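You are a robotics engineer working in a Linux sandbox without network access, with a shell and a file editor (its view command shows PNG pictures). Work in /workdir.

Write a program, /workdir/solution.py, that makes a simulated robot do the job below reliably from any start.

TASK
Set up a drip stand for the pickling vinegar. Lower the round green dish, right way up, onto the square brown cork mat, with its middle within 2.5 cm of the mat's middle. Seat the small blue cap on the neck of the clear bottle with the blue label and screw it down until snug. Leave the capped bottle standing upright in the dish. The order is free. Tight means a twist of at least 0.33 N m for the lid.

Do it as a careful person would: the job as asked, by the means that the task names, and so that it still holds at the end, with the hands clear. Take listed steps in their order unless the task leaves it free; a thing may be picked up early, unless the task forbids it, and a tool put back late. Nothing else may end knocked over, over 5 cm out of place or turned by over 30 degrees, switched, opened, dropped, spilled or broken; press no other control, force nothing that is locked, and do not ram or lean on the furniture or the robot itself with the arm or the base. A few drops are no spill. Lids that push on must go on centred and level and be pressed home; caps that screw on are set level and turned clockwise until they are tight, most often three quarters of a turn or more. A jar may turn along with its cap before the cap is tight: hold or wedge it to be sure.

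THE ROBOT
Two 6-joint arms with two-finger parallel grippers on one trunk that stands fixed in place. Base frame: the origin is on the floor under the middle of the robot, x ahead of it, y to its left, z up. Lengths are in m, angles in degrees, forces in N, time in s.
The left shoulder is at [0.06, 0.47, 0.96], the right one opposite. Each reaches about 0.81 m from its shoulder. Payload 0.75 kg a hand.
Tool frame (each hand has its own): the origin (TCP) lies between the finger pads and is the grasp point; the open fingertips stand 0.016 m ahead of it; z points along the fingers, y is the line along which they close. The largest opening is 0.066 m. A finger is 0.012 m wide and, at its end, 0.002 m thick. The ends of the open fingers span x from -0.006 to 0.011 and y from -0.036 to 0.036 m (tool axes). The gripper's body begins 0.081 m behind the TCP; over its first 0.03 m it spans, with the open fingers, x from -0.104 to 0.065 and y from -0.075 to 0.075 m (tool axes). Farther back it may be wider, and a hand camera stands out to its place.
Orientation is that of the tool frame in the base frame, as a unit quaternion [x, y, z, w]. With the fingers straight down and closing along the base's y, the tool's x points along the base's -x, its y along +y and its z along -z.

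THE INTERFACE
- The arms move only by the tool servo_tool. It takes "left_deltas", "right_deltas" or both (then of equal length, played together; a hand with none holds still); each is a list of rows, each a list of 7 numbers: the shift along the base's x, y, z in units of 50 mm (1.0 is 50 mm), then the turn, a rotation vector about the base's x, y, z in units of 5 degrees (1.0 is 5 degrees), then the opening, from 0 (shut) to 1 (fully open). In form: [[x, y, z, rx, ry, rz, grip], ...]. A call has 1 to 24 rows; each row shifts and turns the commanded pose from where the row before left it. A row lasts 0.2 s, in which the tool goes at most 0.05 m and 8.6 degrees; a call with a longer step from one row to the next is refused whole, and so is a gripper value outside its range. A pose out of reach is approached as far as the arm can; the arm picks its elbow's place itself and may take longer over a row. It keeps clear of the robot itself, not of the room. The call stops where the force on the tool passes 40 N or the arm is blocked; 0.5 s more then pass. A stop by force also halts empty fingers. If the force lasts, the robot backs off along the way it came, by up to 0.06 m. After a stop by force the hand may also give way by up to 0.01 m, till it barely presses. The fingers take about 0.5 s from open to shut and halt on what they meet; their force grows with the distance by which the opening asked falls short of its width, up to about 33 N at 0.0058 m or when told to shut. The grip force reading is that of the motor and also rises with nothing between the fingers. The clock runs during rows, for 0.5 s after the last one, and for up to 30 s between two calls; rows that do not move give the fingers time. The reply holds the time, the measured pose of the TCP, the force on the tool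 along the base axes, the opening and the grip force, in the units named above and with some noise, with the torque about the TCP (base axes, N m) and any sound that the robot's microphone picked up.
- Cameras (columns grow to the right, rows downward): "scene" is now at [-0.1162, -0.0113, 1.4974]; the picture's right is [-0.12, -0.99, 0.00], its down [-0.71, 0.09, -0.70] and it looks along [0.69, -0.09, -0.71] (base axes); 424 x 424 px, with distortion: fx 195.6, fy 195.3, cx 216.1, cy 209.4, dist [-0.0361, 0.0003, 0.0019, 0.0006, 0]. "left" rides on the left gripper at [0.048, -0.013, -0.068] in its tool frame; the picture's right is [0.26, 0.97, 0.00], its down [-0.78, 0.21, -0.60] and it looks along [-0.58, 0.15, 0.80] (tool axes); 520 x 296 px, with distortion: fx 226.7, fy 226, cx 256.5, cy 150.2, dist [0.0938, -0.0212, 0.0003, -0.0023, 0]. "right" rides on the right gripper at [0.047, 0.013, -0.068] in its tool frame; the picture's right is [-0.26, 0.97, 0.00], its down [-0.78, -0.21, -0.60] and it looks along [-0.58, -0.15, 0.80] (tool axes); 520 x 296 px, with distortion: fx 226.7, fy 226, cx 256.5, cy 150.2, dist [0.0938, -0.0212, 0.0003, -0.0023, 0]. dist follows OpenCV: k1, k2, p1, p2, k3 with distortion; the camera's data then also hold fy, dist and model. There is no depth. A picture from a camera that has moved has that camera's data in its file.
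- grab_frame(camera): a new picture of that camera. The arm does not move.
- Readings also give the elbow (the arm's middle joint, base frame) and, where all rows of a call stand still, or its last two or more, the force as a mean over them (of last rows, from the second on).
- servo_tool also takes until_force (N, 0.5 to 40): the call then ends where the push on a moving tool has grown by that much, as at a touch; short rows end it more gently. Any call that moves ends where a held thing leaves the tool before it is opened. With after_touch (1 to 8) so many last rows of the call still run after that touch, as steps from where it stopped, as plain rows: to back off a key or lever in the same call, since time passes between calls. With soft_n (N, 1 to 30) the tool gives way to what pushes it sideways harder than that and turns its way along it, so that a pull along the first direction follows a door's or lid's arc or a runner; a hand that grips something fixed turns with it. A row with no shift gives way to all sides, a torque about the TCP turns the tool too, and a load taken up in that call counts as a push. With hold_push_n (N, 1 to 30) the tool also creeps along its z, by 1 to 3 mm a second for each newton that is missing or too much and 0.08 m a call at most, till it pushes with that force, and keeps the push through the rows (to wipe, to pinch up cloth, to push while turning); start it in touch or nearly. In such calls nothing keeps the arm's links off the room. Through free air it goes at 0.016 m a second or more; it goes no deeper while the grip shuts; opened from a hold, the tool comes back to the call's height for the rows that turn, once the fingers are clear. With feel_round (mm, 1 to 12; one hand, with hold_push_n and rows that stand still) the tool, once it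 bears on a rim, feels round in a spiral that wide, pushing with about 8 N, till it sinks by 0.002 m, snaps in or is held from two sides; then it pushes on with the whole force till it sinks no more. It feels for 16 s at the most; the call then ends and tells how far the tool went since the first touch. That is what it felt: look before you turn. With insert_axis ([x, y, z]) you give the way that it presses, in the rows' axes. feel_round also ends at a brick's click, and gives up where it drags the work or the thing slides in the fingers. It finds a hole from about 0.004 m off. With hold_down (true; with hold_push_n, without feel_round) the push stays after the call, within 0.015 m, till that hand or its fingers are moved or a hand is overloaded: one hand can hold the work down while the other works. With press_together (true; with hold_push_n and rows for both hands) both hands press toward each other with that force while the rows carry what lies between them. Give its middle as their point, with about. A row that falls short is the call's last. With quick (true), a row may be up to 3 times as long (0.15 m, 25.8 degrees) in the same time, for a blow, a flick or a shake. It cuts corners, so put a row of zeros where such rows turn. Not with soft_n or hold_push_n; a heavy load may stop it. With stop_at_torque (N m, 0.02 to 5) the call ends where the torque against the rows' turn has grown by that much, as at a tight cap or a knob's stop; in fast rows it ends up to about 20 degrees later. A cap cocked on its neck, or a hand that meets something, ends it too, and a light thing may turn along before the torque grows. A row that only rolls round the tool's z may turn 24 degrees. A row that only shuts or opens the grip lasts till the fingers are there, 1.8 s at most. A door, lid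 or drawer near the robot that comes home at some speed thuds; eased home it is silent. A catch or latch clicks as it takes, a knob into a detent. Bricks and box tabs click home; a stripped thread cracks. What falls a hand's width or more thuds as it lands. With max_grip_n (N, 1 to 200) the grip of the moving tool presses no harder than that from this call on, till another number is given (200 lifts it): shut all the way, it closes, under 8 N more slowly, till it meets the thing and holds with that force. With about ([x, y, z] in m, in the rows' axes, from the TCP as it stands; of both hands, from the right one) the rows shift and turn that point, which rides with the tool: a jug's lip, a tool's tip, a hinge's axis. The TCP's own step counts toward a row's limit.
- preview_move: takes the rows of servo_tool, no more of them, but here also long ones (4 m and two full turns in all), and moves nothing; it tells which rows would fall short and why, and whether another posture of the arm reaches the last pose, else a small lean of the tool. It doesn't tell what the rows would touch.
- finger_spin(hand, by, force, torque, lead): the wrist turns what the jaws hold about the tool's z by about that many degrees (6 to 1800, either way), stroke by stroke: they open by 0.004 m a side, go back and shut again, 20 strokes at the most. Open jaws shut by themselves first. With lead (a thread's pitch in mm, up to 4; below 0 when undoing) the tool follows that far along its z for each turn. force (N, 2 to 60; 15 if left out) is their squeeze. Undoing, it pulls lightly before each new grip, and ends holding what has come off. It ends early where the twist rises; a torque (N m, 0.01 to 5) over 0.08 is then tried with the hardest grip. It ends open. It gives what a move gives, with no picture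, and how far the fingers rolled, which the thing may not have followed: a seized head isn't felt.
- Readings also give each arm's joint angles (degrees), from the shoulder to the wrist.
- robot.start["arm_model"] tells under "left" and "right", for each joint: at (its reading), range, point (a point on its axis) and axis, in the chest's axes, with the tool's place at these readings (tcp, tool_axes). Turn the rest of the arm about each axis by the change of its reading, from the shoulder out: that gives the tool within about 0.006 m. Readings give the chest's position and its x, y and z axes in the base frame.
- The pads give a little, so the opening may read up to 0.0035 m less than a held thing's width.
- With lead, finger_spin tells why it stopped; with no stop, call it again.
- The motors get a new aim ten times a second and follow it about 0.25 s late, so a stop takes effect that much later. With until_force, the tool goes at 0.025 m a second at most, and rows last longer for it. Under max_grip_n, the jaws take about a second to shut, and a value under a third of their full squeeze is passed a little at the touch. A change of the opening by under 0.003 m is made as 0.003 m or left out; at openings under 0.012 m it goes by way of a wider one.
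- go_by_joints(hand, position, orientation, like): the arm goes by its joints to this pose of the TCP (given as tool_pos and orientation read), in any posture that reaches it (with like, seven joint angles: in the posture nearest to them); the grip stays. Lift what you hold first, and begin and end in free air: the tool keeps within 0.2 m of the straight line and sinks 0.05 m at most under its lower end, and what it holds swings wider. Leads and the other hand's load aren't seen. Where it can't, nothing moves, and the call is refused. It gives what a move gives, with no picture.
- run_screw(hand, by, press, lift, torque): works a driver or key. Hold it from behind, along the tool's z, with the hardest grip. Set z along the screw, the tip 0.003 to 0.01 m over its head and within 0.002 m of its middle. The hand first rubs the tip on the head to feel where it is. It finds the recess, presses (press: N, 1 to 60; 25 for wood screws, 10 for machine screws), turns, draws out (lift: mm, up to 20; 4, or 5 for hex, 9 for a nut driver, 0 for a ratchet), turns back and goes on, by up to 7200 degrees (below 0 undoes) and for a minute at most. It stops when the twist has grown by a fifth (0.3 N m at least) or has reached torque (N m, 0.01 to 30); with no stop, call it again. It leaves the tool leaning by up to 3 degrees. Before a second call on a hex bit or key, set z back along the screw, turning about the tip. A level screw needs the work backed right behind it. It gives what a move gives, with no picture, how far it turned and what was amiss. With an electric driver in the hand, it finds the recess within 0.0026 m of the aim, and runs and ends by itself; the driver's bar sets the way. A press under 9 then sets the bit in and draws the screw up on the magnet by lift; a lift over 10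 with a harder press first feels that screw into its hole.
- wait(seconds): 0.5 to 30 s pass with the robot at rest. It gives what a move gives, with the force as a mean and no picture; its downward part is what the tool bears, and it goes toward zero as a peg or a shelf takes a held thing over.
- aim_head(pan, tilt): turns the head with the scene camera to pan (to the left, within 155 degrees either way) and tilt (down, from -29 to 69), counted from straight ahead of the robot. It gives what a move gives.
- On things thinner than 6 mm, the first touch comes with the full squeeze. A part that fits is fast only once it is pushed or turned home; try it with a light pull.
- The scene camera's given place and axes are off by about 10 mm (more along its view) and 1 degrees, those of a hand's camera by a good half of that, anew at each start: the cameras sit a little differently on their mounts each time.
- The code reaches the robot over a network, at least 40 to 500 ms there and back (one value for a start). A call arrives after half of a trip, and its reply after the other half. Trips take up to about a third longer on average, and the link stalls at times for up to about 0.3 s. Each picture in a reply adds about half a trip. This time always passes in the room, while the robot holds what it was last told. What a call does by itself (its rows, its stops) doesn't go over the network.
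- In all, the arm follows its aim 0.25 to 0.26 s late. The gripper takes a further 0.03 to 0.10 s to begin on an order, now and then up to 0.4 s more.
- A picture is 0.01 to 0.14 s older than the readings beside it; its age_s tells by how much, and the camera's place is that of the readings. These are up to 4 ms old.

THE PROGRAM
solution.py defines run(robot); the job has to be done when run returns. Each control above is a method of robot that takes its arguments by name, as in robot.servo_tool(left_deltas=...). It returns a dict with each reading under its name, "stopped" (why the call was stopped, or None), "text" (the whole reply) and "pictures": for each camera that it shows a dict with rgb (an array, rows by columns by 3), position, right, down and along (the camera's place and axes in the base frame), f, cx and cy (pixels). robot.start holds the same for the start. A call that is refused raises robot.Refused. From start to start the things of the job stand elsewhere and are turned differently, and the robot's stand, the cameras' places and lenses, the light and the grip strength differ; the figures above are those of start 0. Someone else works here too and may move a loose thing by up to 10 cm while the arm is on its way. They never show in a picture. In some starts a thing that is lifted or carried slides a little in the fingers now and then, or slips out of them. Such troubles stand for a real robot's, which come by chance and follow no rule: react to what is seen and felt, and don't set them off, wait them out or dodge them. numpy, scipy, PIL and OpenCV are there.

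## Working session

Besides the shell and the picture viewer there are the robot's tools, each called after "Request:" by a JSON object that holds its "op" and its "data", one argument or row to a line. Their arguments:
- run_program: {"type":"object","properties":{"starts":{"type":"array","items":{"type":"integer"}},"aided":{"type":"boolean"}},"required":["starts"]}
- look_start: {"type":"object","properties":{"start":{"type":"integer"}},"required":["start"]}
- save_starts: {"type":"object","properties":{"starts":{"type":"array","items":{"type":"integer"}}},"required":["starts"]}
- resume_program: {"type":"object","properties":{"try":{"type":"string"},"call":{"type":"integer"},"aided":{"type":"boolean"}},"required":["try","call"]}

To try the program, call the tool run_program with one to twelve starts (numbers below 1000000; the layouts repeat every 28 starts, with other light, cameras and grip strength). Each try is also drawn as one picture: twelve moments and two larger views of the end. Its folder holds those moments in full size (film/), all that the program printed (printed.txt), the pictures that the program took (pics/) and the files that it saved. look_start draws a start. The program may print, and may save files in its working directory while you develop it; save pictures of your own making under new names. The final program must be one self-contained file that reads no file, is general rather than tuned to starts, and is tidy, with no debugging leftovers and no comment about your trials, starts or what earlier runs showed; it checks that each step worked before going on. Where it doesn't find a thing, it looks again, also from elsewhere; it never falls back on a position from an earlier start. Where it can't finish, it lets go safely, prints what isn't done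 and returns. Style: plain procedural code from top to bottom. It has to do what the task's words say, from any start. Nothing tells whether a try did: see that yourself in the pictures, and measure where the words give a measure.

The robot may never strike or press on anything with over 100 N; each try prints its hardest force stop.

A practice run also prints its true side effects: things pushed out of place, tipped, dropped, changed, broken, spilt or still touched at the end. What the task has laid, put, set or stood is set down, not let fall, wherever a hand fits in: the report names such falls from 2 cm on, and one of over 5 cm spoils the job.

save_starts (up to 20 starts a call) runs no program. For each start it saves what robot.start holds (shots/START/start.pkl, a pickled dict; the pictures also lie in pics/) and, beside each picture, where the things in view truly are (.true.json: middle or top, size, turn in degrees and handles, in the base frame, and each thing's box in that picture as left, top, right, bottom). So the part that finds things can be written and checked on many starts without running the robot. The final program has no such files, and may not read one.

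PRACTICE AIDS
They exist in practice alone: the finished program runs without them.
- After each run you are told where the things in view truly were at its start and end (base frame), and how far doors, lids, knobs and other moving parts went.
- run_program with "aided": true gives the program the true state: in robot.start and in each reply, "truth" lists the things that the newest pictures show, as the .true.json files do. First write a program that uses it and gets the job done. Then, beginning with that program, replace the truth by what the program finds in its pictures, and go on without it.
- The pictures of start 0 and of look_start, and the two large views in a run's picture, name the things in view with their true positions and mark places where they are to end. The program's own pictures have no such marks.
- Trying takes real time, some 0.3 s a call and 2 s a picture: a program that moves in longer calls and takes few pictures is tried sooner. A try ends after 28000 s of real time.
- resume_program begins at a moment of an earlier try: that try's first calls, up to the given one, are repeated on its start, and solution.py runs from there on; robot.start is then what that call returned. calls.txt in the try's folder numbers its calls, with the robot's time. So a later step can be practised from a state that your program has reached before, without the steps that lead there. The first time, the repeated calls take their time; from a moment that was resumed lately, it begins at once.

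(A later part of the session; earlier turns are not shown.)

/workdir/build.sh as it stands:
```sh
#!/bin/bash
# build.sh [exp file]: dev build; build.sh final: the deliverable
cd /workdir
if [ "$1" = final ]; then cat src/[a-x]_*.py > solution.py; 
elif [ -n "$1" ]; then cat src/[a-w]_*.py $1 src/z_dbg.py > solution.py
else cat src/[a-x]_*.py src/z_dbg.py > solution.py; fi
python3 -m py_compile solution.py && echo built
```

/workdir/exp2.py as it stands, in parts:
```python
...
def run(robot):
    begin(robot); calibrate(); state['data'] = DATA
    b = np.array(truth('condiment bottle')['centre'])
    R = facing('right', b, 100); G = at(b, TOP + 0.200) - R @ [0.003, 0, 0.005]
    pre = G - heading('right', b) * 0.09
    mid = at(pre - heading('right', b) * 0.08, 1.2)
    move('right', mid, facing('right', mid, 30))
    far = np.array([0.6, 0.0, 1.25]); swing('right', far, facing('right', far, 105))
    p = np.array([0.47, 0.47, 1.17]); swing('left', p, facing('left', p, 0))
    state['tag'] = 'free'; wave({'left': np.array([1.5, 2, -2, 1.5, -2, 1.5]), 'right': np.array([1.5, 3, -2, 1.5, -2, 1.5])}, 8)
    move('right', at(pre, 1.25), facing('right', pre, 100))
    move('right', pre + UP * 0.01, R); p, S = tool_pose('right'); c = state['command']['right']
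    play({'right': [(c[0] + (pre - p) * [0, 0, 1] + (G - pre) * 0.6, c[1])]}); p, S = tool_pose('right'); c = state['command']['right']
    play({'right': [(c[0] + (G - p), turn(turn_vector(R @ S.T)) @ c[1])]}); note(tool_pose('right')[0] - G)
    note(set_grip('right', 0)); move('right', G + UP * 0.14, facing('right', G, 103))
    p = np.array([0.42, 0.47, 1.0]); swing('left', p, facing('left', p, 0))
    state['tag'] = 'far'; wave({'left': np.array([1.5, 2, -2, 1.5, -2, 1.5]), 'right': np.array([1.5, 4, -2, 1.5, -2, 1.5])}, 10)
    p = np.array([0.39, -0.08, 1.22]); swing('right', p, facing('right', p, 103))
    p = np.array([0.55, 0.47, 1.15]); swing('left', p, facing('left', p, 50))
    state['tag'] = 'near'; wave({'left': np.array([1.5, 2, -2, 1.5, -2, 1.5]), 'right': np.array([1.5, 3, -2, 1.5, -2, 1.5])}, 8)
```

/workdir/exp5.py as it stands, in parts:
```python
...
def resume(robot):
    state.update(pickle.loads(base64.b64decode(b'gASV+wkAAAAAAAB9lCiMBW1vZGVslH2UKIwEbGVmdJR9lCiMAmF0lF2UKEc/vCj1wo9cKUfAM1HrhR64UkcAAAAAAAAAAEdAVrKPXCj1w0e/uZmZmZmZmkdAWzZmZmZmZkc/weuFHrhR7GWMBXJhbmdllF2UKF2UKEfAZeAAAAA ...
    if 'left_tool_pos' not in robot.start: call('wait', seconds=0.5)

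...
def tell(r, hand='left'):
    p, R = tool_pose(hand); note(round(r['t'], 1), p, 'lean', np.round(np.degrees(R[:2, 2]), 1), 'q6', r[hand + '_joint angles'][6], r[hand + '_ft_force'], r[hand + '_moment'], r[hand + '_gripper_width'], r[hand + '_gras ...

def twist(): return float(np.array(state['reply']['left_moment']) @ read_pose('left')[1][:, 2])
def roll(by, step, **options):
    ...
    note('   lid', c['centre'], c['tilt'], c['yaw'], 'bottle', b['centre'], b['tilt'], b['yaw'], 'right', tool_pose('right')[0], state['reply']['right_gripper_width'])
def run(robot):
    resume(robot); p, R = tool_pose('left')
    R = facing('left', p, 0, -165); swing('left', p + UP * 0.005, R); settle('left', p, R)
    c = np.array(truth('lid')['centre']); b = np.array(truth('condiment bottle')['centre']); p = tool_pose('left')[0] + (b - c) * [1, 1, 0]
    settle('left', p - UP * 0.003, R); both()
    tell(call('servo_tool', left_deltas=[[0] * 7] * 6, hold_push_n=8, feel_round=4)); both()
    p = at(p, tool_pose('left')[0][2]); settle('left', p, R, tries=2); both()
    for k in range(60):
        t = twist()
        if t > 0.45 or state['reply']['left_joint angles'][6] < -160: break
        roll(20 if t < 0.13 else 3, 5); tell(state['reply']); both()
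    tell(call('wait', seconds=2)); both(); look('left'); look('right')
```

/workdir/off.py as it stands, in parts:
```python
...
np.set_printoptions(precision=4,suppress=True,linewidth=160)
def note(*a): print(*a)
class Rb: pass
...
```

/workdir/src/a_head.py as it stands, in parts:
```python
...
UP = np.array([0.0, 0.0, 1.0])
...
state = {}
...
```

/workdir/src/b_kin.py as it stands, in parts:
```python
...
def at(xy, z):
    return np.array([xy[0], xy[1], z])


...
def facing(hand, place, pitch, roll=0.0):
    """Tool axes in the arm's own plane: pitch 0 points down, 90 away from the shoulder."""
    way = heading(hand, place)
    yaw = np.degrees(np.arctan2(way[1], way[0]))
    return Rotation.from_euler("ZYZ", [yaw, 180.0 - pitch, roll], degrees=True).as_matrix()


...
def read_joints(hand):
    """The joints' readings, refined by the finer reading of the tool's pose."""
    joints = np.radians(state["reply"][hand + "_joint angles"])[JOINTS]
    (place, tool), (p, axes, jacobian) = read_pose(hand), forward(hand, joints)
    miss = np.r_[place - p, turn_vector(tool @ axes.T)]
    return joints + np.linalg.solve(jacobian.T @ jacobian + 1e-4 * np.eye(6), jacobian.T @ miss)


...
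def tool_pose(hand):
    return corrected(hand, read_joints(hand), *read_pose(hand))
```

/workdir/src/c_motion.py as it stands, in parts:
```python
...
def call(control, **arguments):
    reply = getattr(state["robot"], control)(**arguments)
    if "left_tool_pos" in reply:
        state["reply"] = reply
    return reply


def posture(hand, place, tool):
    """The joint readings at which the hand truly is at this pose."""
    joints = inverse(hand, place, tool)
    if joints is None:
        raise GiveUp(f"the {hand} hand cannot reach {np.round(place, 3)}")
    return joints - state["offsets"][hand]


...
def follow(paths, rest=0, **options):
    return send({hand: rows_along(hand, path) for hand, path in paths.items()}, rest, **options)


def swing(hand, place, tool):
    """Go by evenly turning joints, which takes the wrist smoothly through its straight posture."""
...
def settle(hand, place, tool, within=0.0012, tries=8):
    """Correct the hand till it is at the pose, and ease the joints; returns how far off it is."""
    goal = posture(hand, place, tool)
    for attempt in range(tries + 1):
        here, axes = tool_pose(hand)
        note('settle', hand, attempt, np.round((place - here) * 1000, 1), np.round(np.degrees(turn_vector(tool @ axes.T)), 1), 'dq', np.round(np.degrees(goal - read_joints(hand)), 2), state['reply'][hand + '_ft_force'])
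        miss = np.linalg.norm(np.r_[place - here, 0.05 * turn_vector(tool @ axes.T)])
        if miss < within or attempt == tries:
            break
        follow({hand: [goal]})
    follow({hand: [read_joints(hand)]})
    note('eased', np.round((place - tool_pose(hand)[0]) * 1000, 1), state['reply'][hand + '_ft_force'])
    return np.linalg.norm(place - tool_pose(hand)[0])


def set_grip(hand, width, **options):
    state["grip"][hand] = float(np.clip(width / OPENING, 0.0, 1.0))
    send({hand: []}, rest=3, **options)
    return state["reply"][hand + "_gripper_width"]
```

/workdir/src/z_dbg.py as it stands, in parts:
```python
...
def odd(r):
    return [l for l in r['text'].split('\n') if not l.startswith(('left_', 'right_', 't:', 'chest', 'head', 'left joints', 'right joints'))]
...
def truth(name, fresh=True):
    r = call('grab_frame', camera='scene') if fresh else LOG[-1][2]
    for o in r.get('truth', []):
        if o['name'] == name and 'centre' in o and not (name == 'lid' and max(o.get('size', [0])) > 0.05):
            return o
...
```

```bash
cd /workdir && sed -i "s/^        note('settle'/        if VERBOSE: note('settle'/; s/^    note('eased'/    if VERBOSE: note('eased'/" src/c_motion.py && echo "VERBOSE = False" >> src/z_dbg.py && sed -i 's/^def note(\*a): print/VERBOSE=False\ndef note(*a): print/' off.py && python3 - <<'E'
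s=open('exp5.py').read()
s=s[:s.index('def run(robot):')]
s+='''def spin(p, by, step, rest=2, **options):
    goal = posture('left', at(p, tool_pose('left')[0][2]), facing('left', p, 0)); now = read_joints('left'); goal[5] = now[5] - np.radians(by)
    return follow({'left': np.linspace(now, goal, int(abs(by) / step) + 2)[1:]}, rest, **options)
def line():
    r = call('grab_frame', camera='scene'); c = truth('lid', False); b = truth('condiment bottle', False); p, R = tool_pose('left'); r = state['reply']
    note('q6', r['left_joint angles'][6], 'twist', round(twist(), 2), 'rel', (c['yaw'] - b['yaw']) % 360, 'byaw', b['yaw'], 'lid', c['centre'], c['tilt'], b['tilt'], 'tcp', p, np.round(np.degrees(R[:2, 2]), 1), r['right_gripper_width'], (r['stopped'] or '')[15:70])
def run(robot):
    resume(robot); p, R = tool_pose('left')
    R = facing('left', p, 0, 0); swing('left', p + UP * 0.005, R); settle('left', p, R)
    c = np.array(truth('lid')['centre']); b = np.array(truth('condiment bottle')['centre']); p = tool_pose('left')[0] + (b - c) * [1, 1, 0]
    settle('left', p - UP * 0.003, R); line()
    tell(call('servo_tool', left_deltas=[[0] * 7] * 6, hold_push_n=6, feel_round=4)); line(); state['lead']['left'] *= 0
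    for k in range(60):
        t = twist()
        if t > 0.62: break
        if state['reply']['left_joint angles'][6] < -140:
            set_grip('left', 0.05); line(); spin(p, -150, 7); line(); spin(p, -150, 7); line(); set_grip('left', 0.0); line()
        spin(p, 30 if t < 0.22 else 3, 5, stop_at_torque=0.25); line()
    note(truth('lid')); note(odd(state['reply']))
    for k in range(14): spin(p, -3, 5); line()
'''
open('exp5.py','w').write(s)
E
./build.sh exp5.py
```

```text
built
```

Request:
{"op": "resume_program", "data": {
  "try": "runs/012_start12",
  "call": 111,
  "aided": true
}}

```text
start 12: the program ran to its end; ended at 435 s after 209 calls; force stops 1, the hardest at 40 N; side effects: vinegar bottle is still touched; picture: runs/015_start12/film.png
truly, at the start (base frame, m): nut dish middle [0.385, -0.245, 0.93], turned 155.0 degrees; cork trivet middle [0.426, -0.049, 0.913], turned 90.0 degrees; condiment bottle middle [0.382, 0.153, 1.026], turned 132.0 degrees; nut dish top [0.385, -0.245, 0.914], turned 155.0 degrees; apple ring middle [0.31, -0.53, 0.913], turned -90.0 degrees; apple ring middle [0.385, -0.53, 0.913], turned -90.0 degrees; lid middle [0.37, 0.32, 0.919], turned -90.0 degrees; apple ring middle [0.46, -0.53, 0.913], turned -90.0 degrees; popping corn cup middle [0.34, 0.7, 0.94], turned -90.0 degrees; lid middle [0.63, -0.485, 0.999], turned -90.0 degrees; screw-top jelly jar middle [0.63, -0.485, 0.956], turned -90.0 degrees; popper switch middle [0.463, 0.78, 0.954], turned to 0.0 degrees (shut 0.0, open 60.0); pint canning jar middle [0.6, -0.255, 0.971], turned -90.0 degrees; dehydrator top tray middle [0.597, -0.76, 1.077], slid to 0.0 (shut 0.0, open 0.19); popper hood middle [0.548, 0.819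, 1.169], turned to -0.0 degrees (shut 0.0, open 100.0); jar cabinet right drawer middle [0.462, 0.474, 0.755], slid to 0.0 (shut 0.0, open 0.368)
truly, at the end (base frame, m): nut dish middle [0.385, -0.245, 0.93], turned 155.0 degrees; cork trivet middle [0.426, -0.049, 0.913], turned 90.0 degrees; condiment bottle middle [0.335, 0.15, 1.028], turned 46.0 degrees; lid middle [0.322, 0.114, 1.132], turned -90.0 degrees; tongs middle [0.586, -0.039, 0.925], turned -80.0 degrees; window cabinet left drawer middle [0.463, -0.056, 0.756], slid to 0.0 (shut 0.0, open 0.368); funnel middle [0.7, -0.055, 0.972], turned -90.0 degrees
truly, parts that move: popper switch turns from 0 (shut) to 60 (open) degrees: 0 at the start, 0 to 0 on the way, 0 at the end; dehydrator top tray slides from 0 (shut) to 190 (open) mm: 0 at the start, 0 to 0 on the way, 0 at the end; popper hood turns from 0 (shut) to 100 (open) degrees: -0 at the start, -0 to -0 on the way, -0 at the end; jar cabinet right drawer slides from 0 (shut) to 368 (open) mm: 0 at the start, 0 to 0 on the way, 0 at the end; window cabinet left drawer slides from 0 (shut) to 368 (open) mm: 0 at the start, 0 to 0 on the way, 0 at the end
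```

```bash
cd /workdir && cat $(ls -d runs/* | tail -1)/notes.txt | cut -c1-400 | tr -s ' '
```

```text
[18] q6 -1.6 twist 0.05 rel 131.0 byaw 124.0 lid [0.302, 0.146, 1.158] 1 0 tcp [0.3039 0.1473 1.1705] [0. 0.3] 0.035 
[19] 190.3 [0.305 0.1456 1.1519] lean [ 1.8 -2. ] q6 -0.8 [-10.5, 13.6, -4.4] [-0.51, -0.25, 0.0] 0.03 30.1 ['the left tool went since the first touch: [0.0013, -0.0004, -0.0009]']
[20] q6 -0.8 twist 0.01 rel 132.0 byaw 123.0 lid [0.304, 0.144, 1.141] 1 0 tcp [0.305 0.1456 1.1519] [ 1.8 -2. ] 0.0332 
[22] q6 -30.4 twist -0.1 rel 102.0 byaw 123.0 lid [0.305, 0.143, 1.14] 1 1 tcp [0.305 0.1443 1.1513] [-0.1 0.2] 0.033 
[24] q6 -60.1 twist -0.11 rel 73.0 byaw 123.0 lid [0.304, 0.144, 1.14] 0 0 tcp [0.3027 0.1447 1.1508] [0. 0.] 0.033 
[26] q6 -90.1 twist -0.08 rel 43.0 byaw 123.0 lid [0.305, 0.144, 1.14] 0 1 tcp [0.3024 0.1455 1.1507] [ 0. -0.2] 0.0328 
[28] q6 -120.1 twist -0.11 rel 14.0 byaw 122.0 lid [0.306, 0.143, 1.14] 1 1 tcp [0.3037 0.1463 1.1501] [-0.1 -0.1] 0.0328 
[30] q6 -150.2 twist -0.09 rel 344.0 byaw 122.0 lid [0.308, 0.142, 1.139] 1 1 tcp [0.3056 0.147 1.1499] [ 0.1 -0.2] 0.0328 
[32] q6 -150.2 twist -0.05 rel 344.0 byaw 122.0 lid [0.305, 0.143, 1.139] 1 1 tcp [0.3054 0.147 1.15 ] [ 0.1 -0.3] 0.0326 
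[34] q6 -1.0 twist 0.08 rel 344.0 byaw 122.0 lid [0.305, 0.144, 1.139] 1 1 tcp [0.3107 0.1493 1.1432] [-1.2 0.8] 0.0326 
[36] q6 148.9 twist 0.08 rel 344.0 byaw 122.0 lid [0.304, 0.144, 1.139] 0 0 tcp [0.3038 0.1459 1.1429] [-0.6 1.7] 0.0324 
[38] q6 148.9 twist -0.04 rel 344.0 byaw 122.0 lid [0.304, 0.144, 1.139] 0 0 tcp [0.3041 0.146 1.143 ] [-0.4 1.7] 0.0324 
[40] q6 119.4 twist -0.12 rel 315.0 byaw 122.0 lid [0.305, 0.144, 1.139] 0 0 tcp [0.304 0.1461 1.1427] [-0.5 0.2] 0.0324 
[42] q6 89.4 twist -0.14 rel 285.0 byaw 122.0 lid [0.305, 0.144, 1.138] 0 0 tcp [0.3043 0.1465 1.1424] [-0.8 -0. ] 0.0324 
[44] q6 59.1 twist -0.02 rel 255.0 byaw 122.0 lid [0.306, 0.143, 1.138] 0 0 tcp [0.3049 0.1469 1.1419] [-0.4 0.1] 0.0322 
[46] q6 31.8 twist 0.13 rel 235.0 byaw 115.0 lid [0.307, 0.144, 1.138] 0 0 tcp [0.3056 0.1478 1.1418] [-0.3 -0. ] 0.0312 8 (left hand): the torque grew by the amount asked; the
[48] q6 28.7 twist 0.43 rel 233.0 byaw 116.0 lid [0.307, 0.144, 1.138] 0 0 tcp [0.3057 0.1478 1.1418] [-0.1 -0. ] 0.031 3 (left hand): the torque grew by the amount asked; the
[50] q6 28.4 twist -0.15 rel 232.0 byaw 116.0 lid [0.307, 0.143, 1.138] 0 0 tcp [0.3057 0.1477 1.1418] [-0.2 0. ] 0.0308 
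[52] q6 10.0 twist 0.04 rel 232.0 byaw 115.0 lid [0.309, 0.143, 1.138] 1 1 tcp [0.3065 0.1482 1.142 ] [-0.1 0.1] 0.0306 5 (left hand): the torque grew by the amount asked; the
[54] q6 7.5 twist 0.34 rel 231.0 byaw 116.0 lid [0.309, 0.143, 1.138] 1 1 tcp [0.3064 0.1483 1.1418] [-0. 0.] 0.0304 3 (left hand): the torque grew by the amount asked; the
[56] q6 7.1 twist -0.24 rel 230.0 byaw 116.0 lid [0.309, 0.143, 1.138] 1 1 tcp [0.3063 0.1481 1.1418] [0. 0.1] 0.0304 
[58] q6 -16.6 twist 0.22 rel 230.0 byaw 112.0 lid [0.311, 0.14, 1.138] 1 1 tcp [0.3082 0.1512 1.1421] [-0.1 0.5] 0.03 7 (left hand): the torque grew by the amount asked; the
[60] q6 -19.2 twist 0.25 rel 230.0 byaw 110.0 lid [0.312, 0.14, 1.138] 1 1 tcp [0.309 0.1512 1.1421] [0.1 0.5] 0.029 3 (left hand): the torque grew by the amount asked; the
[62] q6 -19.5 twist -0.36 rel 229.0 byaw 110.0 lid [0.312, 0.14, 1.138] 1 1 tcp [0.3089 0.1511 1.1422] [0.1 0.5] 0.0288 
[64] q6 -46.5 twist 0.06 rel 228.0 byaw 85.0 lid [0.311, 0.139, 1.138] 1 1 tcp [0.3116 0.151 1.1418] [0.4 0.2] 0.0264 7 (left hand): the torque grew by the amount asked; the
[66] q6 -49.3 twist 0.35 rel 227.0 byaw 83.0 lid [0.311, 0.14, 1.138] 1 1 tcp [0.3121 0.1514 1.1418] [0.4 0.3] 0.0258 3 (left hand): the torque grew by the amount asked; the
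[68] q6 -49.5 twist -0.27 rel 227.0 byaw 83.0 lid [0.31, 0.14, 1.138] 1 1 tcp [0.3114 0.1516 1.142 ] [0.5 0.5] 0.0258 
[70] q6 -73.2 twist 0.02 rel 224.0 byaw 62.0 lid [0.304, 0.14, 1.138] 1 1 tcp [0.3087 0.1497 1.142 ] [-0.2 0.4] 0.0248 7 (left hand): the torque grew by the amount asked; the
[72] q6 -75.5 twist 0.27 rel 223.0 byaw 61.0 lid [0.305, 0.14, 1.138] 1 1 tcp [0.3094 0.15 1.1418] [-0.1 0.2] 0.025 3 (left hand): the torque grew by the amount asked; the
[74] q6 -75.5 twist -0.14 rel 223.0 byaw 61.0 lid [0.304, 0.14, 1.138] 1 1 tcp [0.309 0.1501 1.1418] [0. 0.3] 0.0248 3 (left hand): the torque grew by the amount asked; the
[76] q6 -78.3 twist 0.33 rel 222.0 byaw 59.0 lid [0.305, 0.14, 1.138] 1 1 tcp [0.3095 0.1496 1.1418] [0.1 0.1] 0.025 3 (left hand): the torque grew by the amount asked; the
[78] q6 -78.3 twist -0.23 rel 221.0 byaw 59.0 lid [0.304, 0.139, 1.138] 1 1 tcp [0.3092 0.1496 1.1419] [0.2 0.3] 0.0248 
[80] q6 -108.9 twist -0.15 rel 221.0 byaw 51.0 lid [0.295, 0.141, 1.138] 2 2 tcp [0.3073 0.1499 1.1425] [-0.1 0.4] 0.0244 
[82] q6 -131.7 twist -0.0 rel 221.0 byaw 52.0 lid [0.284, 0.144, 1.139] 5 5 tcp [0.307 0.147 1.1452] [-0.1 -0.3] 0.0244 6 (left hand): the held thing left the tool; the comman
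[84] q6 -161.1 twist -0.03 rel 221.0 byaw 52.0 lid [0.279, 0.146, 1.139] 6 6 tcp [0.3039 0.146 1.147 ] [-0.4 -0.4] 0.0244 
[86] q6 -161.2 twist -0.01 rel 221.0 byaw 52.0 lid [0.284, 0.144, 1.139] 5 5 tcp [0.3036 0.1459 1.147 ] [-0.3 -0.2] 0.0242 
[88] q6 -12.6 twist 0.41 rel 225.0 byaw 55.0 lid [0.292, 0.124, 1.132] 27 26 tcp [0.307 0.1557 1.1483] [-0.4 2.9] 0.0224 
[90] q6 81.8 twist -0.09 rel 224.0 byaw 49.0 lid [0.323, 0.113, 1.131] 20 20 tcp [0.2954 0.1494 1.1521] [0.5 2.7] 0.0224 16 (left hand): the force on the tool passed its limit 
[92] q6 81.2 twist -0.08 rel 224.0 byaw 49.0 lid [0.323, 0.113, 1.132] 20 20 tcp [0.2951 0.1492 1.1521] [0.5 2.7] 0.0224 
[94] q6 51.5 twist -0.01 rel 224.0 byaw 49.0 lid [0.323, 0.113, 1.132] 20 20 tcp [0.304 0.1457 1.1494] [-0.5 0.4] 0.0224 
[96] q6 21.2 twist -0.08 rel 224.0 byaw 49.0 lid [0.322, 0.113, 1.132] 20 20 tcp [0.3051 0.1447 1.1468] [-0.8 -0.2] 0.0224 
[98] q6 -8.9 twist -0.01 rel 224.0 byaw 49.0 lid [0.322, 0.113, 1.132] 20 20 tcp [0.3037 0.1454 1.1463] [-1.2 -0.2] 0.0224 
[100] q6 -39.2 twist -0.05 rel 224.0 byaw 49.0 lid [0.322, 0.113, 1.132] 20 20 tcp [0.3046 0.1469 1.1478] [-0.7 -0.3] 0.0224 
[102] q6 -69.0 twist 0.0 rel 224.0 byaw 49.0 lid [0.322, 0.113, 1.132] 20 20 tcp [0.3035 0.1469 1.148 ] [-0.9 -0.4] 0.0224 
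[104] q6 -99.1 twist -0.11 rel 224.0 byaw 49.0 lid [0.322, 0.113, 1.132] 20 20 tcp [0.3042 0.1464 1.1513] [-0.5 -0.7] 0.0224 
[106] q6 -129.4 twist -0.03 rel 224.0 byaw 49.0 lid [0.322, 0.113, 1.132] 20 20 tcp [0.3051 0.1459 1.1498] [-0.9 0. ] 0.0224 
[108] q6 -159.3 twist -0.05 rel 224.0 byaw 49.0 lid [0.322, 0.113, 1.132] 20 20 tcp [0.3064 0.1458 1.1477] [-0.7 0.2] 0.0224 
[110] q6 -159.4 twist 0.05 rel 224.0 byaw 49.0 lid [0.322, 0.113, 1.132] 20 20 tcp [0.3059 0.1462 1.147 ] [-0.7 0.2] 0.0224 
[112] q6 -9.6 twist -0.01 rel 224.0 byaw 48.0 lid [0.322, 0.113, 1.132] 20 20 tcp [0.2987 0.1516 1.1591] [0. 1.6] 0.0224 
[114] q6 139.0 twist 0.44 rel 223.0 byaw 44.0 lid [0.334, 0.109, 1.131] 20 20 tcp [0.2927 0.1308 1.1505] [-2.1 -0.3] 0.0224 
[116] q6 140.3 twist -0.02 rel 224.0 byaw 45.0 lid [0.323, 0.114, 1.132] 20 20 tcp [0.31 0.1428 1.1496] [-0.6 0.9] 0.0224 
[118] q6 110.4 twist -0.02 rel 224.0 byaw 45.0 lid [0.323, 0.114, 1.132] 20 20 tcp [0.3048 0.1453 1.1478] [-1. 0.3] 0.0224 
[120] q6 80.6 twist -0.01 rel 224.0 byaw 45.0 lid [0.322, 0.114, 1.132] 20 20 tcp [0.303 0.1455 1.1478] [-0.7 -0.3] 0.0224 
[122] q6 50.6 twist 0.0 rel 224.0 byaw 45.0 lid [0.322, 0.114, 1.132] 20 20 tcp [0.3039 0.1473 1.1483] [-0.8 -0.3] 0.0224 
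[124] q6 20.5 twist -0.05 rel 224.0 byaw 45.0 lid [0.322, 0.114, 1.132] 20 20 tcp [0.3041 0.1473 1.1505] [-0.7 -0.5] 0.0224 
[126] q6 -9.6 twist -0.03 rel 224.0 byaw 45.0 lid [0.322, 0.114, 1.132] 20 20 tcp [0.3049 0.1467 1.1489] [-0.6 -0.2] 0.0224 
[128] q6 -39.5 twist -0.07 rel 224.0 byaw 45.0 lid [0.322, 0.114, 1.132] 20 20 tcp [0.3041 0.1464 1.1471] [-0.7 -0. ] 0.0224 
[130] q6 -69.6 twist -0.04 rel 224.0 byaw 45.0 lid [0.322, 0.114, 1.132] 20 20 tcp [0.303 0.1456 1.1498] [-0.8 -0.3] 0.0224 
[132] q6 -99.8 twist 0.01 rel 224.0 byaw 45.0 lid [0.322, 0.114, 1.132] 20 20 tcp [0.3038 0.1468 1.1518] [-0.8 -0.5] 0.0224 
[134] q6 -129.9 twist -0.02 rel 224.0 byaw 45.0 lid [0.322, 0.114, 1.132] 20 20 tcp [0.3052 0.1471 1.154 ] [-0.3 -0.7] 0.0224 
[136] q6 -160.0 twist 0.03 rel 224.0 byaw 45.0 lid [0.322, 0.114, 1.132] 20 20 tcp [0.3056 0.1454 1.1504] [-0.9 0.2] 0.0224 
[138] q6 -160.3 twist 0.01 rel 223.0 byaw 46.0 lid [0.322, 0.114, 1.132] 20 20 tcp [0.3052 0.1456 1.1495] [-0.9 0.5] 0.0224 
[140] q6 -10.5 twist 0.11 rel 224.0 byaw 46.0 lid [0.323, 0.114, 1.132] 20 20 tcp [0.3014 0.1488 1.1603] [-0.2 1.4] 0.0224 
[142] q6 139.6 twist 0.09 rel 224.0 byaw 46.0 lid [0.324, 0.114, 1.132] 20 20 tcp [0.3061 0.1434 1.1554] [-0.4 0.8] 0.0224 
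[144] q6 139.8 twist 0.04 rel 224.0 byaw 46.0 lid [0.324, 0.114, 1.132] 20 20 tcp [0.3062 0.1434 1.1553] [-0.4 0.8] 0.0224 
[146] q6 109.8 twist 0.01 rel 224.0 byaw 46.0 lid [0.323, 0.114, 1.132] 20 20 tcp [0.3064 0.1444 1.148 ] [-1. 0.7] 0.0224 
[148] q6 80.1 twist -0.03 rel 224.0 byaw 46.0 lid [0.323, 0.114, 1.132] 20 20 tcp [0.3034 0.1464 1.1486] [-0.7 -0.2] 0.0224 
[150] q6 49.9 twist -0.09 rel 224.0 byaw 46.0 lid [0.323, 0.114, 1.132] 20 20 tcp [0.3033 0.1465 1.1493] [-0.8 -0.5] 0.0224 
[152] q6 19.7 twist -0.02 rel 224.0 byaw 46.0 lid [0.323, 0.114, 1.132] 20 20 tcp [0.3043 0.1476 1.155 ] [-0.2 -0.8] 0.0224 
[154] q6 -10.3 twist -0.02 rel 224.0 byaw 46.0 lid [0.323, 0.114, 1.132] 20 20 tcp [0.3054 0.1463 1.1504] [-0.8 0.2] 0.0224 
[156] q6 -40.4 twist -0.07 rel 224.0 byaw 46.0 lid [0.323, 0.114, 1.132] 20 20 tcp [0.3055 0.1446 1.1488] [-0.7 -0.1] 0.0224 
[158] q6 -70.4 twist -0.03 rel 224.0 byaw 46.0 lid [0.323, 0.114, 1.132] 20 20 tcp [0.3032 0.1457 1.1494] [-1. -0.2] 0.0224 
[160] q6 -100.4 twist -0.05 rel 224.0 byaw 46.0 lid [0.323, 0.114, 1.132] 20 20 tcp [0.3048 0.1474 1.1489] [-0.9 -0.1] 0.0224 
[162] q6 -130.9 twist -0.07 rel 224.0 byaw 46.0 lid [0.323, 0.114, 1.132] 20 20 tcp [0.3046 0.1465 1.1491] [-0.9 -0.5] 0.0224 
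[164] q6 -160.8 twist -0.04 rel 224.0 byaw 46.0 lid [0.322, 0.114, 1.132] 20 20 tcp [0.3042 0.1472 1.1519] [-0.6 -0.3] 0.0224 
[166] q6 -161.0 twist 0.01 rel 224.0 byaw 46.0 lid [0.322, 0.114, 1.132] 20 20 tcp [0.304 0.147 1.1524] [-0.7 -0.4] 0.0224 
[168] q6 -11.3 twist 0.04 rel 224.0 byaw 46.0 lid [0.324, 0.113, 1.132] 20 20 tcp [0.3013 0.1497 1.1561] [-0.5 1.8] 0.0224 
[170] q6 139.1 twist -0.02 rel 224.0 byaw 46.0 lid [0.324, 0.113, 1.132] 20 20 tcp [0.3036 0.1449 1.1543] [-0.6 1.5] 0.0224 
[172] q6 139.3 twist -0.0 rel 224.0 byaw 46.0 lid [0.324, 0.113, 1.132] 20 20 tcp [0.3042 0.1445 1.1549] [-0.6 1.5] 0.0224 
[174] q6 109.3 twist -0.09 rel 224.0 byaw 46.0 lid [0.323, 0.114, 1.132] 20 20 tcp [0.3083 0.1448 1.1483] [-0.9 0.5] 0.0224 
[176] q6 79.5 twist -0.04 rel 224.0 byaw 46.0 lid [0.323, 0.114, 1.132] 20 20 tcp [0.303 0.1455 1.1486] [-0.9 -0.1] 0.0224 
[178] q6 49.5 twist -0.07 rel 224.0 byaw 46.0 lid [0.323, 0.114, 1.132] 20 20 tcp [0.3031 0.147 1.1507] [-0.9 -0.5] 0.0224 
[180] q6 19.3 twist 0.04 rel 224.0 byaw 46.0 lid [0.323, 0.114, 1.132] 20 20 tcp [0.3043 0.1458 1.1518] [-0.7 -0.4] 0.0224 
[181] {'name': 'lid', 'centre': [0.323, 0.114, 1.132], 'size': [0.032, 0.032, 0.018], 'yaw': -90.0, 'tilt': 20, 'foot_top_z': [1.117, 1.147]}
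[181] ['stops so far: 1, the hardest at 40 N']
[183] q6 22.0 twist 0.09 rel 224.0 byaw 46.0 lid [0.323, 0.114, 1.132] 20 20 tcp [0.306 0.1455 1.15 ] [0.1 0. ] 0.0224 
[185] q6 24.8 twist 0.04 rel 224.0 byaw 46.0 lid [0.323, 0.114, 1.132] 20 20 tcp [0.3056 0.1459 1.1502] [0. 0.1] 0.0224 
[187] q6 27.6 twist 0.06 rel 224.0 byaw 46.0 lid [0.323, 0.114, 1.132] 20 20 tcp [0.305 0.1462 1.1501] [-0. 0.1] 0.0224 
[189] q6 30.9 twist 0.06 rel 224.0 byaw 46.0 lid [0.323, 0.114, 1.132] 20 20 tcp [0.303 0.1472 1.1488] [0.2 0. ] 0.0224 
[191] q6 33.7 twist 0.09 rel 224.0 byaw 46.0 lid [0.323, 0.114, 1.132] 20 20 tcp [0.303 0.1479 1.152 ] [ 0.3 -0. ] 0.0224 
[193] q6 36.8 twist 0.04 rel 224.0 byaw 46.0 lid [0.323, 0.114, 1.132] 20 20 tcp [0.3048 0.1462 1.1504] [-0.1 0.4] 0.0224 
[195] q6 39.7 twist 0.07 rel 224.0 byaw 46.0 lid [0.323, 0.114, 1.132] 20 20 tcp [0.3059 0.1463 1.1501] [-0.1 0.1] 0.0224 
[197] q6 42.7 twist 0.07 rel 224.0 byaw 46.0 lid [0.323, 0.114, 1.132] 20 20 tcp [0.3044 0.1465 1.149 ] [-0. 0.1] 0.0224 
[199] q6 45.7 twist 0.07 rel 224.0 byaw 46.0 lid [0.323, 0.114, 1.132] 20 20 tcp [0.3048 0.147 1.149 ] [0.2 0.2] 0.0224 
[201] q6 48.8 twist 0.06 rel 224.0 byaw 46.0 lid [0.323, 0.114, 1.132] 20 20 tcp [0.3046 0.1465 1.1497] [0.2 0. ] 0.0222 
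[203] q6 52.1 twist 0.0 rel 224.0 byaw 46.0 lid [0.323, 0.114, 1.132] 20 20 tcp [0.3039 0.1468 1.1507] [0. 0.1] 0.0222 
[205] q6 54.5 twist -0.01 rel 224.0 byaw 46.0 lid [0.322, 0.114, 1.132] 20 20 tcp [0.3039 0.1466 1.1508] [-0.1 0.1] 0.0222 
[207] q6 57.6 twist 0.1 rel 224.0 byaw 46.0 lid [0.322, 0.114, 1.132] 20 20 tcp [0.3053 0.1457 1.1507] [ 0.3 -0.3] 0.0222 
[209] q6 60.8 twist 0.05 rel 224.0 byaw 46.0 lid [0.322, 0.114, 1.132] 20 20 tcp [0.304 0.1472 1.1512] [0. 0.2] 0.0222 
```

```bash
cd /workdir && python3 - <<'E'
s=open('exp5.py').read()
s=s.replace("def twist(): return float(","def twist(): return -float(")
s=s.replace("at(p, tool_pose('left')[0][2]), facing","p, facing")
s=s[:s.index("    for k in range(60):")]
s+='''    p = at(p, tool_pose('left')[0][2]); turned = 0
    for k in range(50):
        t = twist()
        if t > 0.6: break
        if state['reply']['left_joint angles'][6] < -140:
            set_grip('left', 0.05); spin(p, -150, 7); spin(p, -150, 7); spin(p, 0, 7); line(); set_grip('left', 0.0); line()
        by = 30 if turned < 220 else 6 if t < 0.2 else 2; turned += by; p = p - UP * by / 360 * 0.003
        spin(p, by, 5)
        if turned > 140: line()
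    note(odd(state['reply']))
    for k in range(12): spin(p, -2, 5); line()
'''
open('exp5.py','w').write(s)
E
./build.sh exp5.py
```

```text
built
```

Request:
{"op": "resume_program", "data": {
  "try": "runs/012_start12",
  "call": 111,
  "aided": true
}}

```text
start 12: the program ran to its end; ended at 267 s after 94 calls; force stops 0; side effects: vinegar bottle is still touched; vinegar bottle/cap is still touched; picture: runs/016_start12/film.png
truly, at the start (base frame, m): nut dish middle [0.385, -0.245, 0.93], turned 155.0 degrees; cork trivet middle [0.426, -0.049, 0.913], turned 90.0 degrees; condiment bottle middle [0.382, 0.153, 1.026], turned 132.0 degrees; nut dish top [0.385, -0.245, 0.914], turned 155.0 degrees; apple ring middle [0.31, -0.53, 0.913], turned -90.0 degrees; apple ring middle [0.385, -0.53, 0.913], turned -90.0 degrees; lid middle [0.37, 0.32, 0.919], turned -90.0 degrees; apple ring middle [0.46, -0.53, 0.913], turned -90.0 degrees; popping corn cup middle [0.34, 0.7, 0.94], turned -90.0 degrees; lid middle [0.63, -0.485, 0.999], turned -90.0 degrees; screw-top jelly jar middle [0.63, -0.485, 0.956], turned -90.0 degrees; popper switch middle [0.463, 0.78, 0.954], turned to 0.0 degrees (shut 0.0, open 60.0); pint canning jar middle [0.6, -0.255, 0.971], turned -90.0 degrees; dehydrator top tray middle [0.597, -0.76, 1.077], slid to 0.0 (shut 0.0, open 0.19); popper hood middle [0.548, 0.819, 1.169], turned to -0.0 degrees (shut 0.0, open 100.0); jar cabinet right drawer middle [0.462, 0.474, 0.755], slid to 0.0 (shut 0.0, open 0.368)
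truly, at the end (base frame, m): nut dish middle [0.385, -0.245, 0.93], turned 155.0 degrees; cork trivet middle [0.426, -0.049, 0.913], turned 90.0 degrees; condiment bottle middle [0.31, 0.14, 1.036], turned 127.0 degrees; lid middle [0.316, 0.139, 1.147], turned 1.0 degrees; tongs middle [0.586, -0.039, 0.925], turned -80.0 degrees; window cabinet left drawer middle [0.463, -0.056, 0.756], slid to 0.0 (shut 0.0, open 0.368)
truly, parts that move: popper switch turns from 0 (shut) to 60 (open) degrees: 0 at the start, 0 to 0 on the way, 0 at the end; dehydrator top tray slides from 0 (shut) to 190 (open) mm: 0 at the start, 0 to 0 on the way, 0 at the end; popper hood turns from 0 (shut) to 100 (open) degrees: -0 at the start, -0 to -0 on the way, -0 at the end; jar cabinet right drawer slides from 0 (shut) to 368 (open) mm: 0 at the start, 0 to 0 on the way, 0 at the end; window cabinet left drawer slides from 0 (shut) to 368 (open) mm: 0 at the start, 0 to 0 on the way, 0 at the end
```

```bash
cd /workdir && cat $(ls -d runs/* | tail -1)/notes.txt | cut -c1-300 | tr -s ' ' | head -60
```

```text
[21] q6 -1.7 twist -0.02 rel 131.0 byaw 124.0 lid [0.303, 0.145, 1.158] 0 0 tcp [0.3047 0.1462 1.1699] [ 0.1 -0.1] 0.035 
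[22] 192.7 [0.3079 0.1438 1.1517] lean [ 1.5 -2.3] q6 -2.6 [-15.7, 12.2, 1.2] [-0.07, -0.24, 0.14] 0.03 29.8 ['the left tool went since the first touch: [0.0016, -0.0003, -0.0009]']
[23] q6 -2.6 twist 0.12 rel 131.0 byaw 123.0 lid [0.306, 0.142, 1.141] 1 1 tcp [0.3079 0.1438 1.1517] [ 1.5 -2.3] 0.0332 
[29] q6 -152.7 twist -0.0 rel 342.0 byaw 122.0 lid [0.31, 0.142, 1.139] 2 2 tcp [0.3072 0.1466 1.1494] [ 0.4 -0.3] 0.0328 
[34] q6 145.8 twist 0.01 rel 345.0 byaw 122.0 lid [0.305, 0.144, 1.139] 1 1 tcp [0.3075 0.142 1.1386] [-1.1 1.3] 0.0324 
[36] q6 145.9 twist -0.1 rel 345.0 byaw 122.0 lid [0.306, 0.143, 1.139] 1 1 tcp [0.306 0.1415 1.1389] [-1.1 1.1] 0.0322 
[38] q6 116.4 twist 0.11 rel 315.0 byaw 122.0 lid [0.307, 0.143, 1.14] 1 1 tcp [0.305 0.1421 1.1398] [-1.6 1. ] 0.0322 
[40] q6 85.9 twist 0.14 rel 285.0 byaw 122.0 lid [0.311, 0.142, 1.142] 2 2 tcp [0.3067 0.1432 1.1423] [-2.1 -0. ] 0.032 
[42] q6 55.6 twist 0.02 rel 256.0 byaw 121.0 lid [0.312, 0.142, 1.146] 3 3 tcp [0.3062 0.1454 1.1461] [-2.1 -0.4] 0.032 
[44] q6 49.7 twist -0.01 rel 249.0 byaw 122.0 lid [0.31, 0.142, 1.148] 2 2 tcp [0.3042 0.1459 1.1486] [-1. -0.5] 0.032 
[46] q6 43.9 twist 0.13 rel 245.0 byaw 121.0 lid [0.31, 0.141, 1.149] 2 2 tcp [0.3041 0.1462 1.1492] [-0.1 -0. ] 0.0318 
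[48] q6 38.0 twist 0.2 rel 243.0 byaw 117.0 lid [0.311, 0.142, 1.151] 2 2 tcp [0.3046 0.1468 1.1508] [ 0. -0.1] 0.0316 
[50] q6 36.1 twist 0.29 rel 242.0 byaw 116.0 lid [0.312, 0.141, 1.151] 2 2 tcp [0.3058 0.1466 1.1508] [ 0.2 -0.2] 0.0316 
[52] q6 34.1 twist 0.33 rel 241.0 byaw 116.0 lid [0.312, 0.141, 1.15] 2 2 tcp [0.3056 0.1468 1.1499] [ 0.1 -0.1] 0.0314 
[54] q6 32.4 twist 0.34 rel 240.0 byaw 116.0 lid [0.311, 0.141, 1.15] 2 2 tcp [0.3043 0.1472 1.1506] [-0.2 -0.1] 0.0314 
[56] q6 30.4 twist 0.42 rel 239.0 byaw 116.0 lid [0.312, 0.141, 1.149] 2 2 tcp [0.3053 0.1469 1.1498] [ 0.1 -0.1] 0.0312 
[58] q6 28.5 twist 0.43 rel 239.0 byaw 115.0 lid [0.312, 0.14, 1.149] 2 2 tcp [0.3051 0.1468 1.1499] [-0. -0.1] 0.0312 
[60] q6 26.9 twist 0.42 rel 238.0 byaw 115.0 lid [0.312, 0.14, 1.149] 2 2 tcp [0.3051 0.1468 1.1499] [ 0. -0.2] 0.0312 
[62] q6 24.9 twist 0.39 rel 237.0 byaw 115.0 lid [0.312, 0.14, 1.149] 2 2 tcp [0.3049 0.1468 1.15 ] [ 0.1 -0.1] 0.0312 
[64] q6 22.6 twist 0.38 rel 236.0 byaw 115.0 lid [0.31, 0.14, 1.15] 3 3 tcp [0.3036 0.1473 1.151 ] [-0.2 0. ] 0.0312 
[66] q6 20.5 twist 0.45 rel 236.0 byaw 115.0 lid [0.312, 0.139, 1.15] 3 3 tcp [0.3049 0.1468 1.151 ] [ 0. -0.2] 0.0312 
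[68] q6 18.7 twist 0.44 rel 235.0 byaw 114.0 lid [0.313, 0.138, 1.148] 3 3 tcp [0.3056 0.1465 1.1494] [ 0.1 -0.3] 0.031 
[70] q6 17.3 twist 0.61 rel 234.0 byaw 114.0 lid [0.312, 0.138, 1.149] 3 3 tcp [0.3056 0.1467 1.1492] [ 0.1 -0.2] 0.031 
[70] []
[72] q6 18.6 twist -0.12 rel 234.0 byaw 115.0 lid [0.311, 0.139, 1.149] 3 3 tcp [0.3041 0.1472 1.1497] [-0.3 0.1] 0.0308 
[74] q6 19.9 twist -0.29 rel 234.0 byaw 116.0 lid [0.311, 0.138, 1.148] 3 3 tcp [0.3039 0.1465 1.1493] [-0. 0.5] 0.0304 
[76] q6 22.4 twist -0.18 rel 234.0 byaw 118.0 lid [0.313, 0.138, 1.146] 3 3 tcp [0.3057 0.1456 1.1475] [-0. -0.] 0.0296 
[78] q6 24.3 twist -0.22 rel 234.0 byaw 118.0 lid [0.313, 0.137, 1.146] 3 3 tcp [0.3053 0.1454 1.1477] [0.2 0. ] 0.0296 
[80] q6 26.2 twist -0.29 rel 234.0 byaw 118.0 lid [0.313, 0.138, 1.147] 3 3 tcp [0.3042 0.1458 1.1487] [-0. 0.2] 0.0296 
[82] q6 27.8 twist -0.34 rel 235.0 byaw 118.0 lid [0.313, 0.138, 1.15] 2 2 tcp [0.3033 0.1462 1.1511] [-0. -0.1] 0.0296 
[84] q6 30.3 twist -0.34 rel 234.0 byaw 120.0 lid [0.313, 0.138, 1.148] 3 3 tcp [0.3036 0.1457 1.1499] [0. 0.] 0.0288 
[86] q6 32.2 twist -0.28 rel 235.0 byaw 121.0 lid [0.314, 0.138, 1.147] 3 3 tcp [0.3039 0.1457 1.1488] [-0.1 0. ] 0.0284 
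[88] q6 33.8 twist -0.46 rel 234.0 byaw 122.0 lid [0.314, 0.138, 1.147] 3 3 tcp [0.304 0.1457 1.1486] [-0. 0.] 0.0284 
[90] q6 35.8 twist -0.45 rel 235.0 byaw 122.0 lid [0.315, 0.138, 1.147] 3 3 tcp [0.3043 0.1455 1.1489] [-0.1 0.3] 0.0284 
[92] q6 38.1 twist -0.32 rel 234.0 byaw 125.0 lid [0.316, 0.138, 1.147] 3 3 tcp [0.3052 0.1446 1.1483] [0.2 0.1] 0.028 
[94] q6 40.0 twist -0.28 rel 235.0 byaw 126.0 lid [0.316, 0.139, 1.147] 3 3 tcp [0.305 0.1448 1.1482] [ 0.1 -0. ] 0.0278 
```

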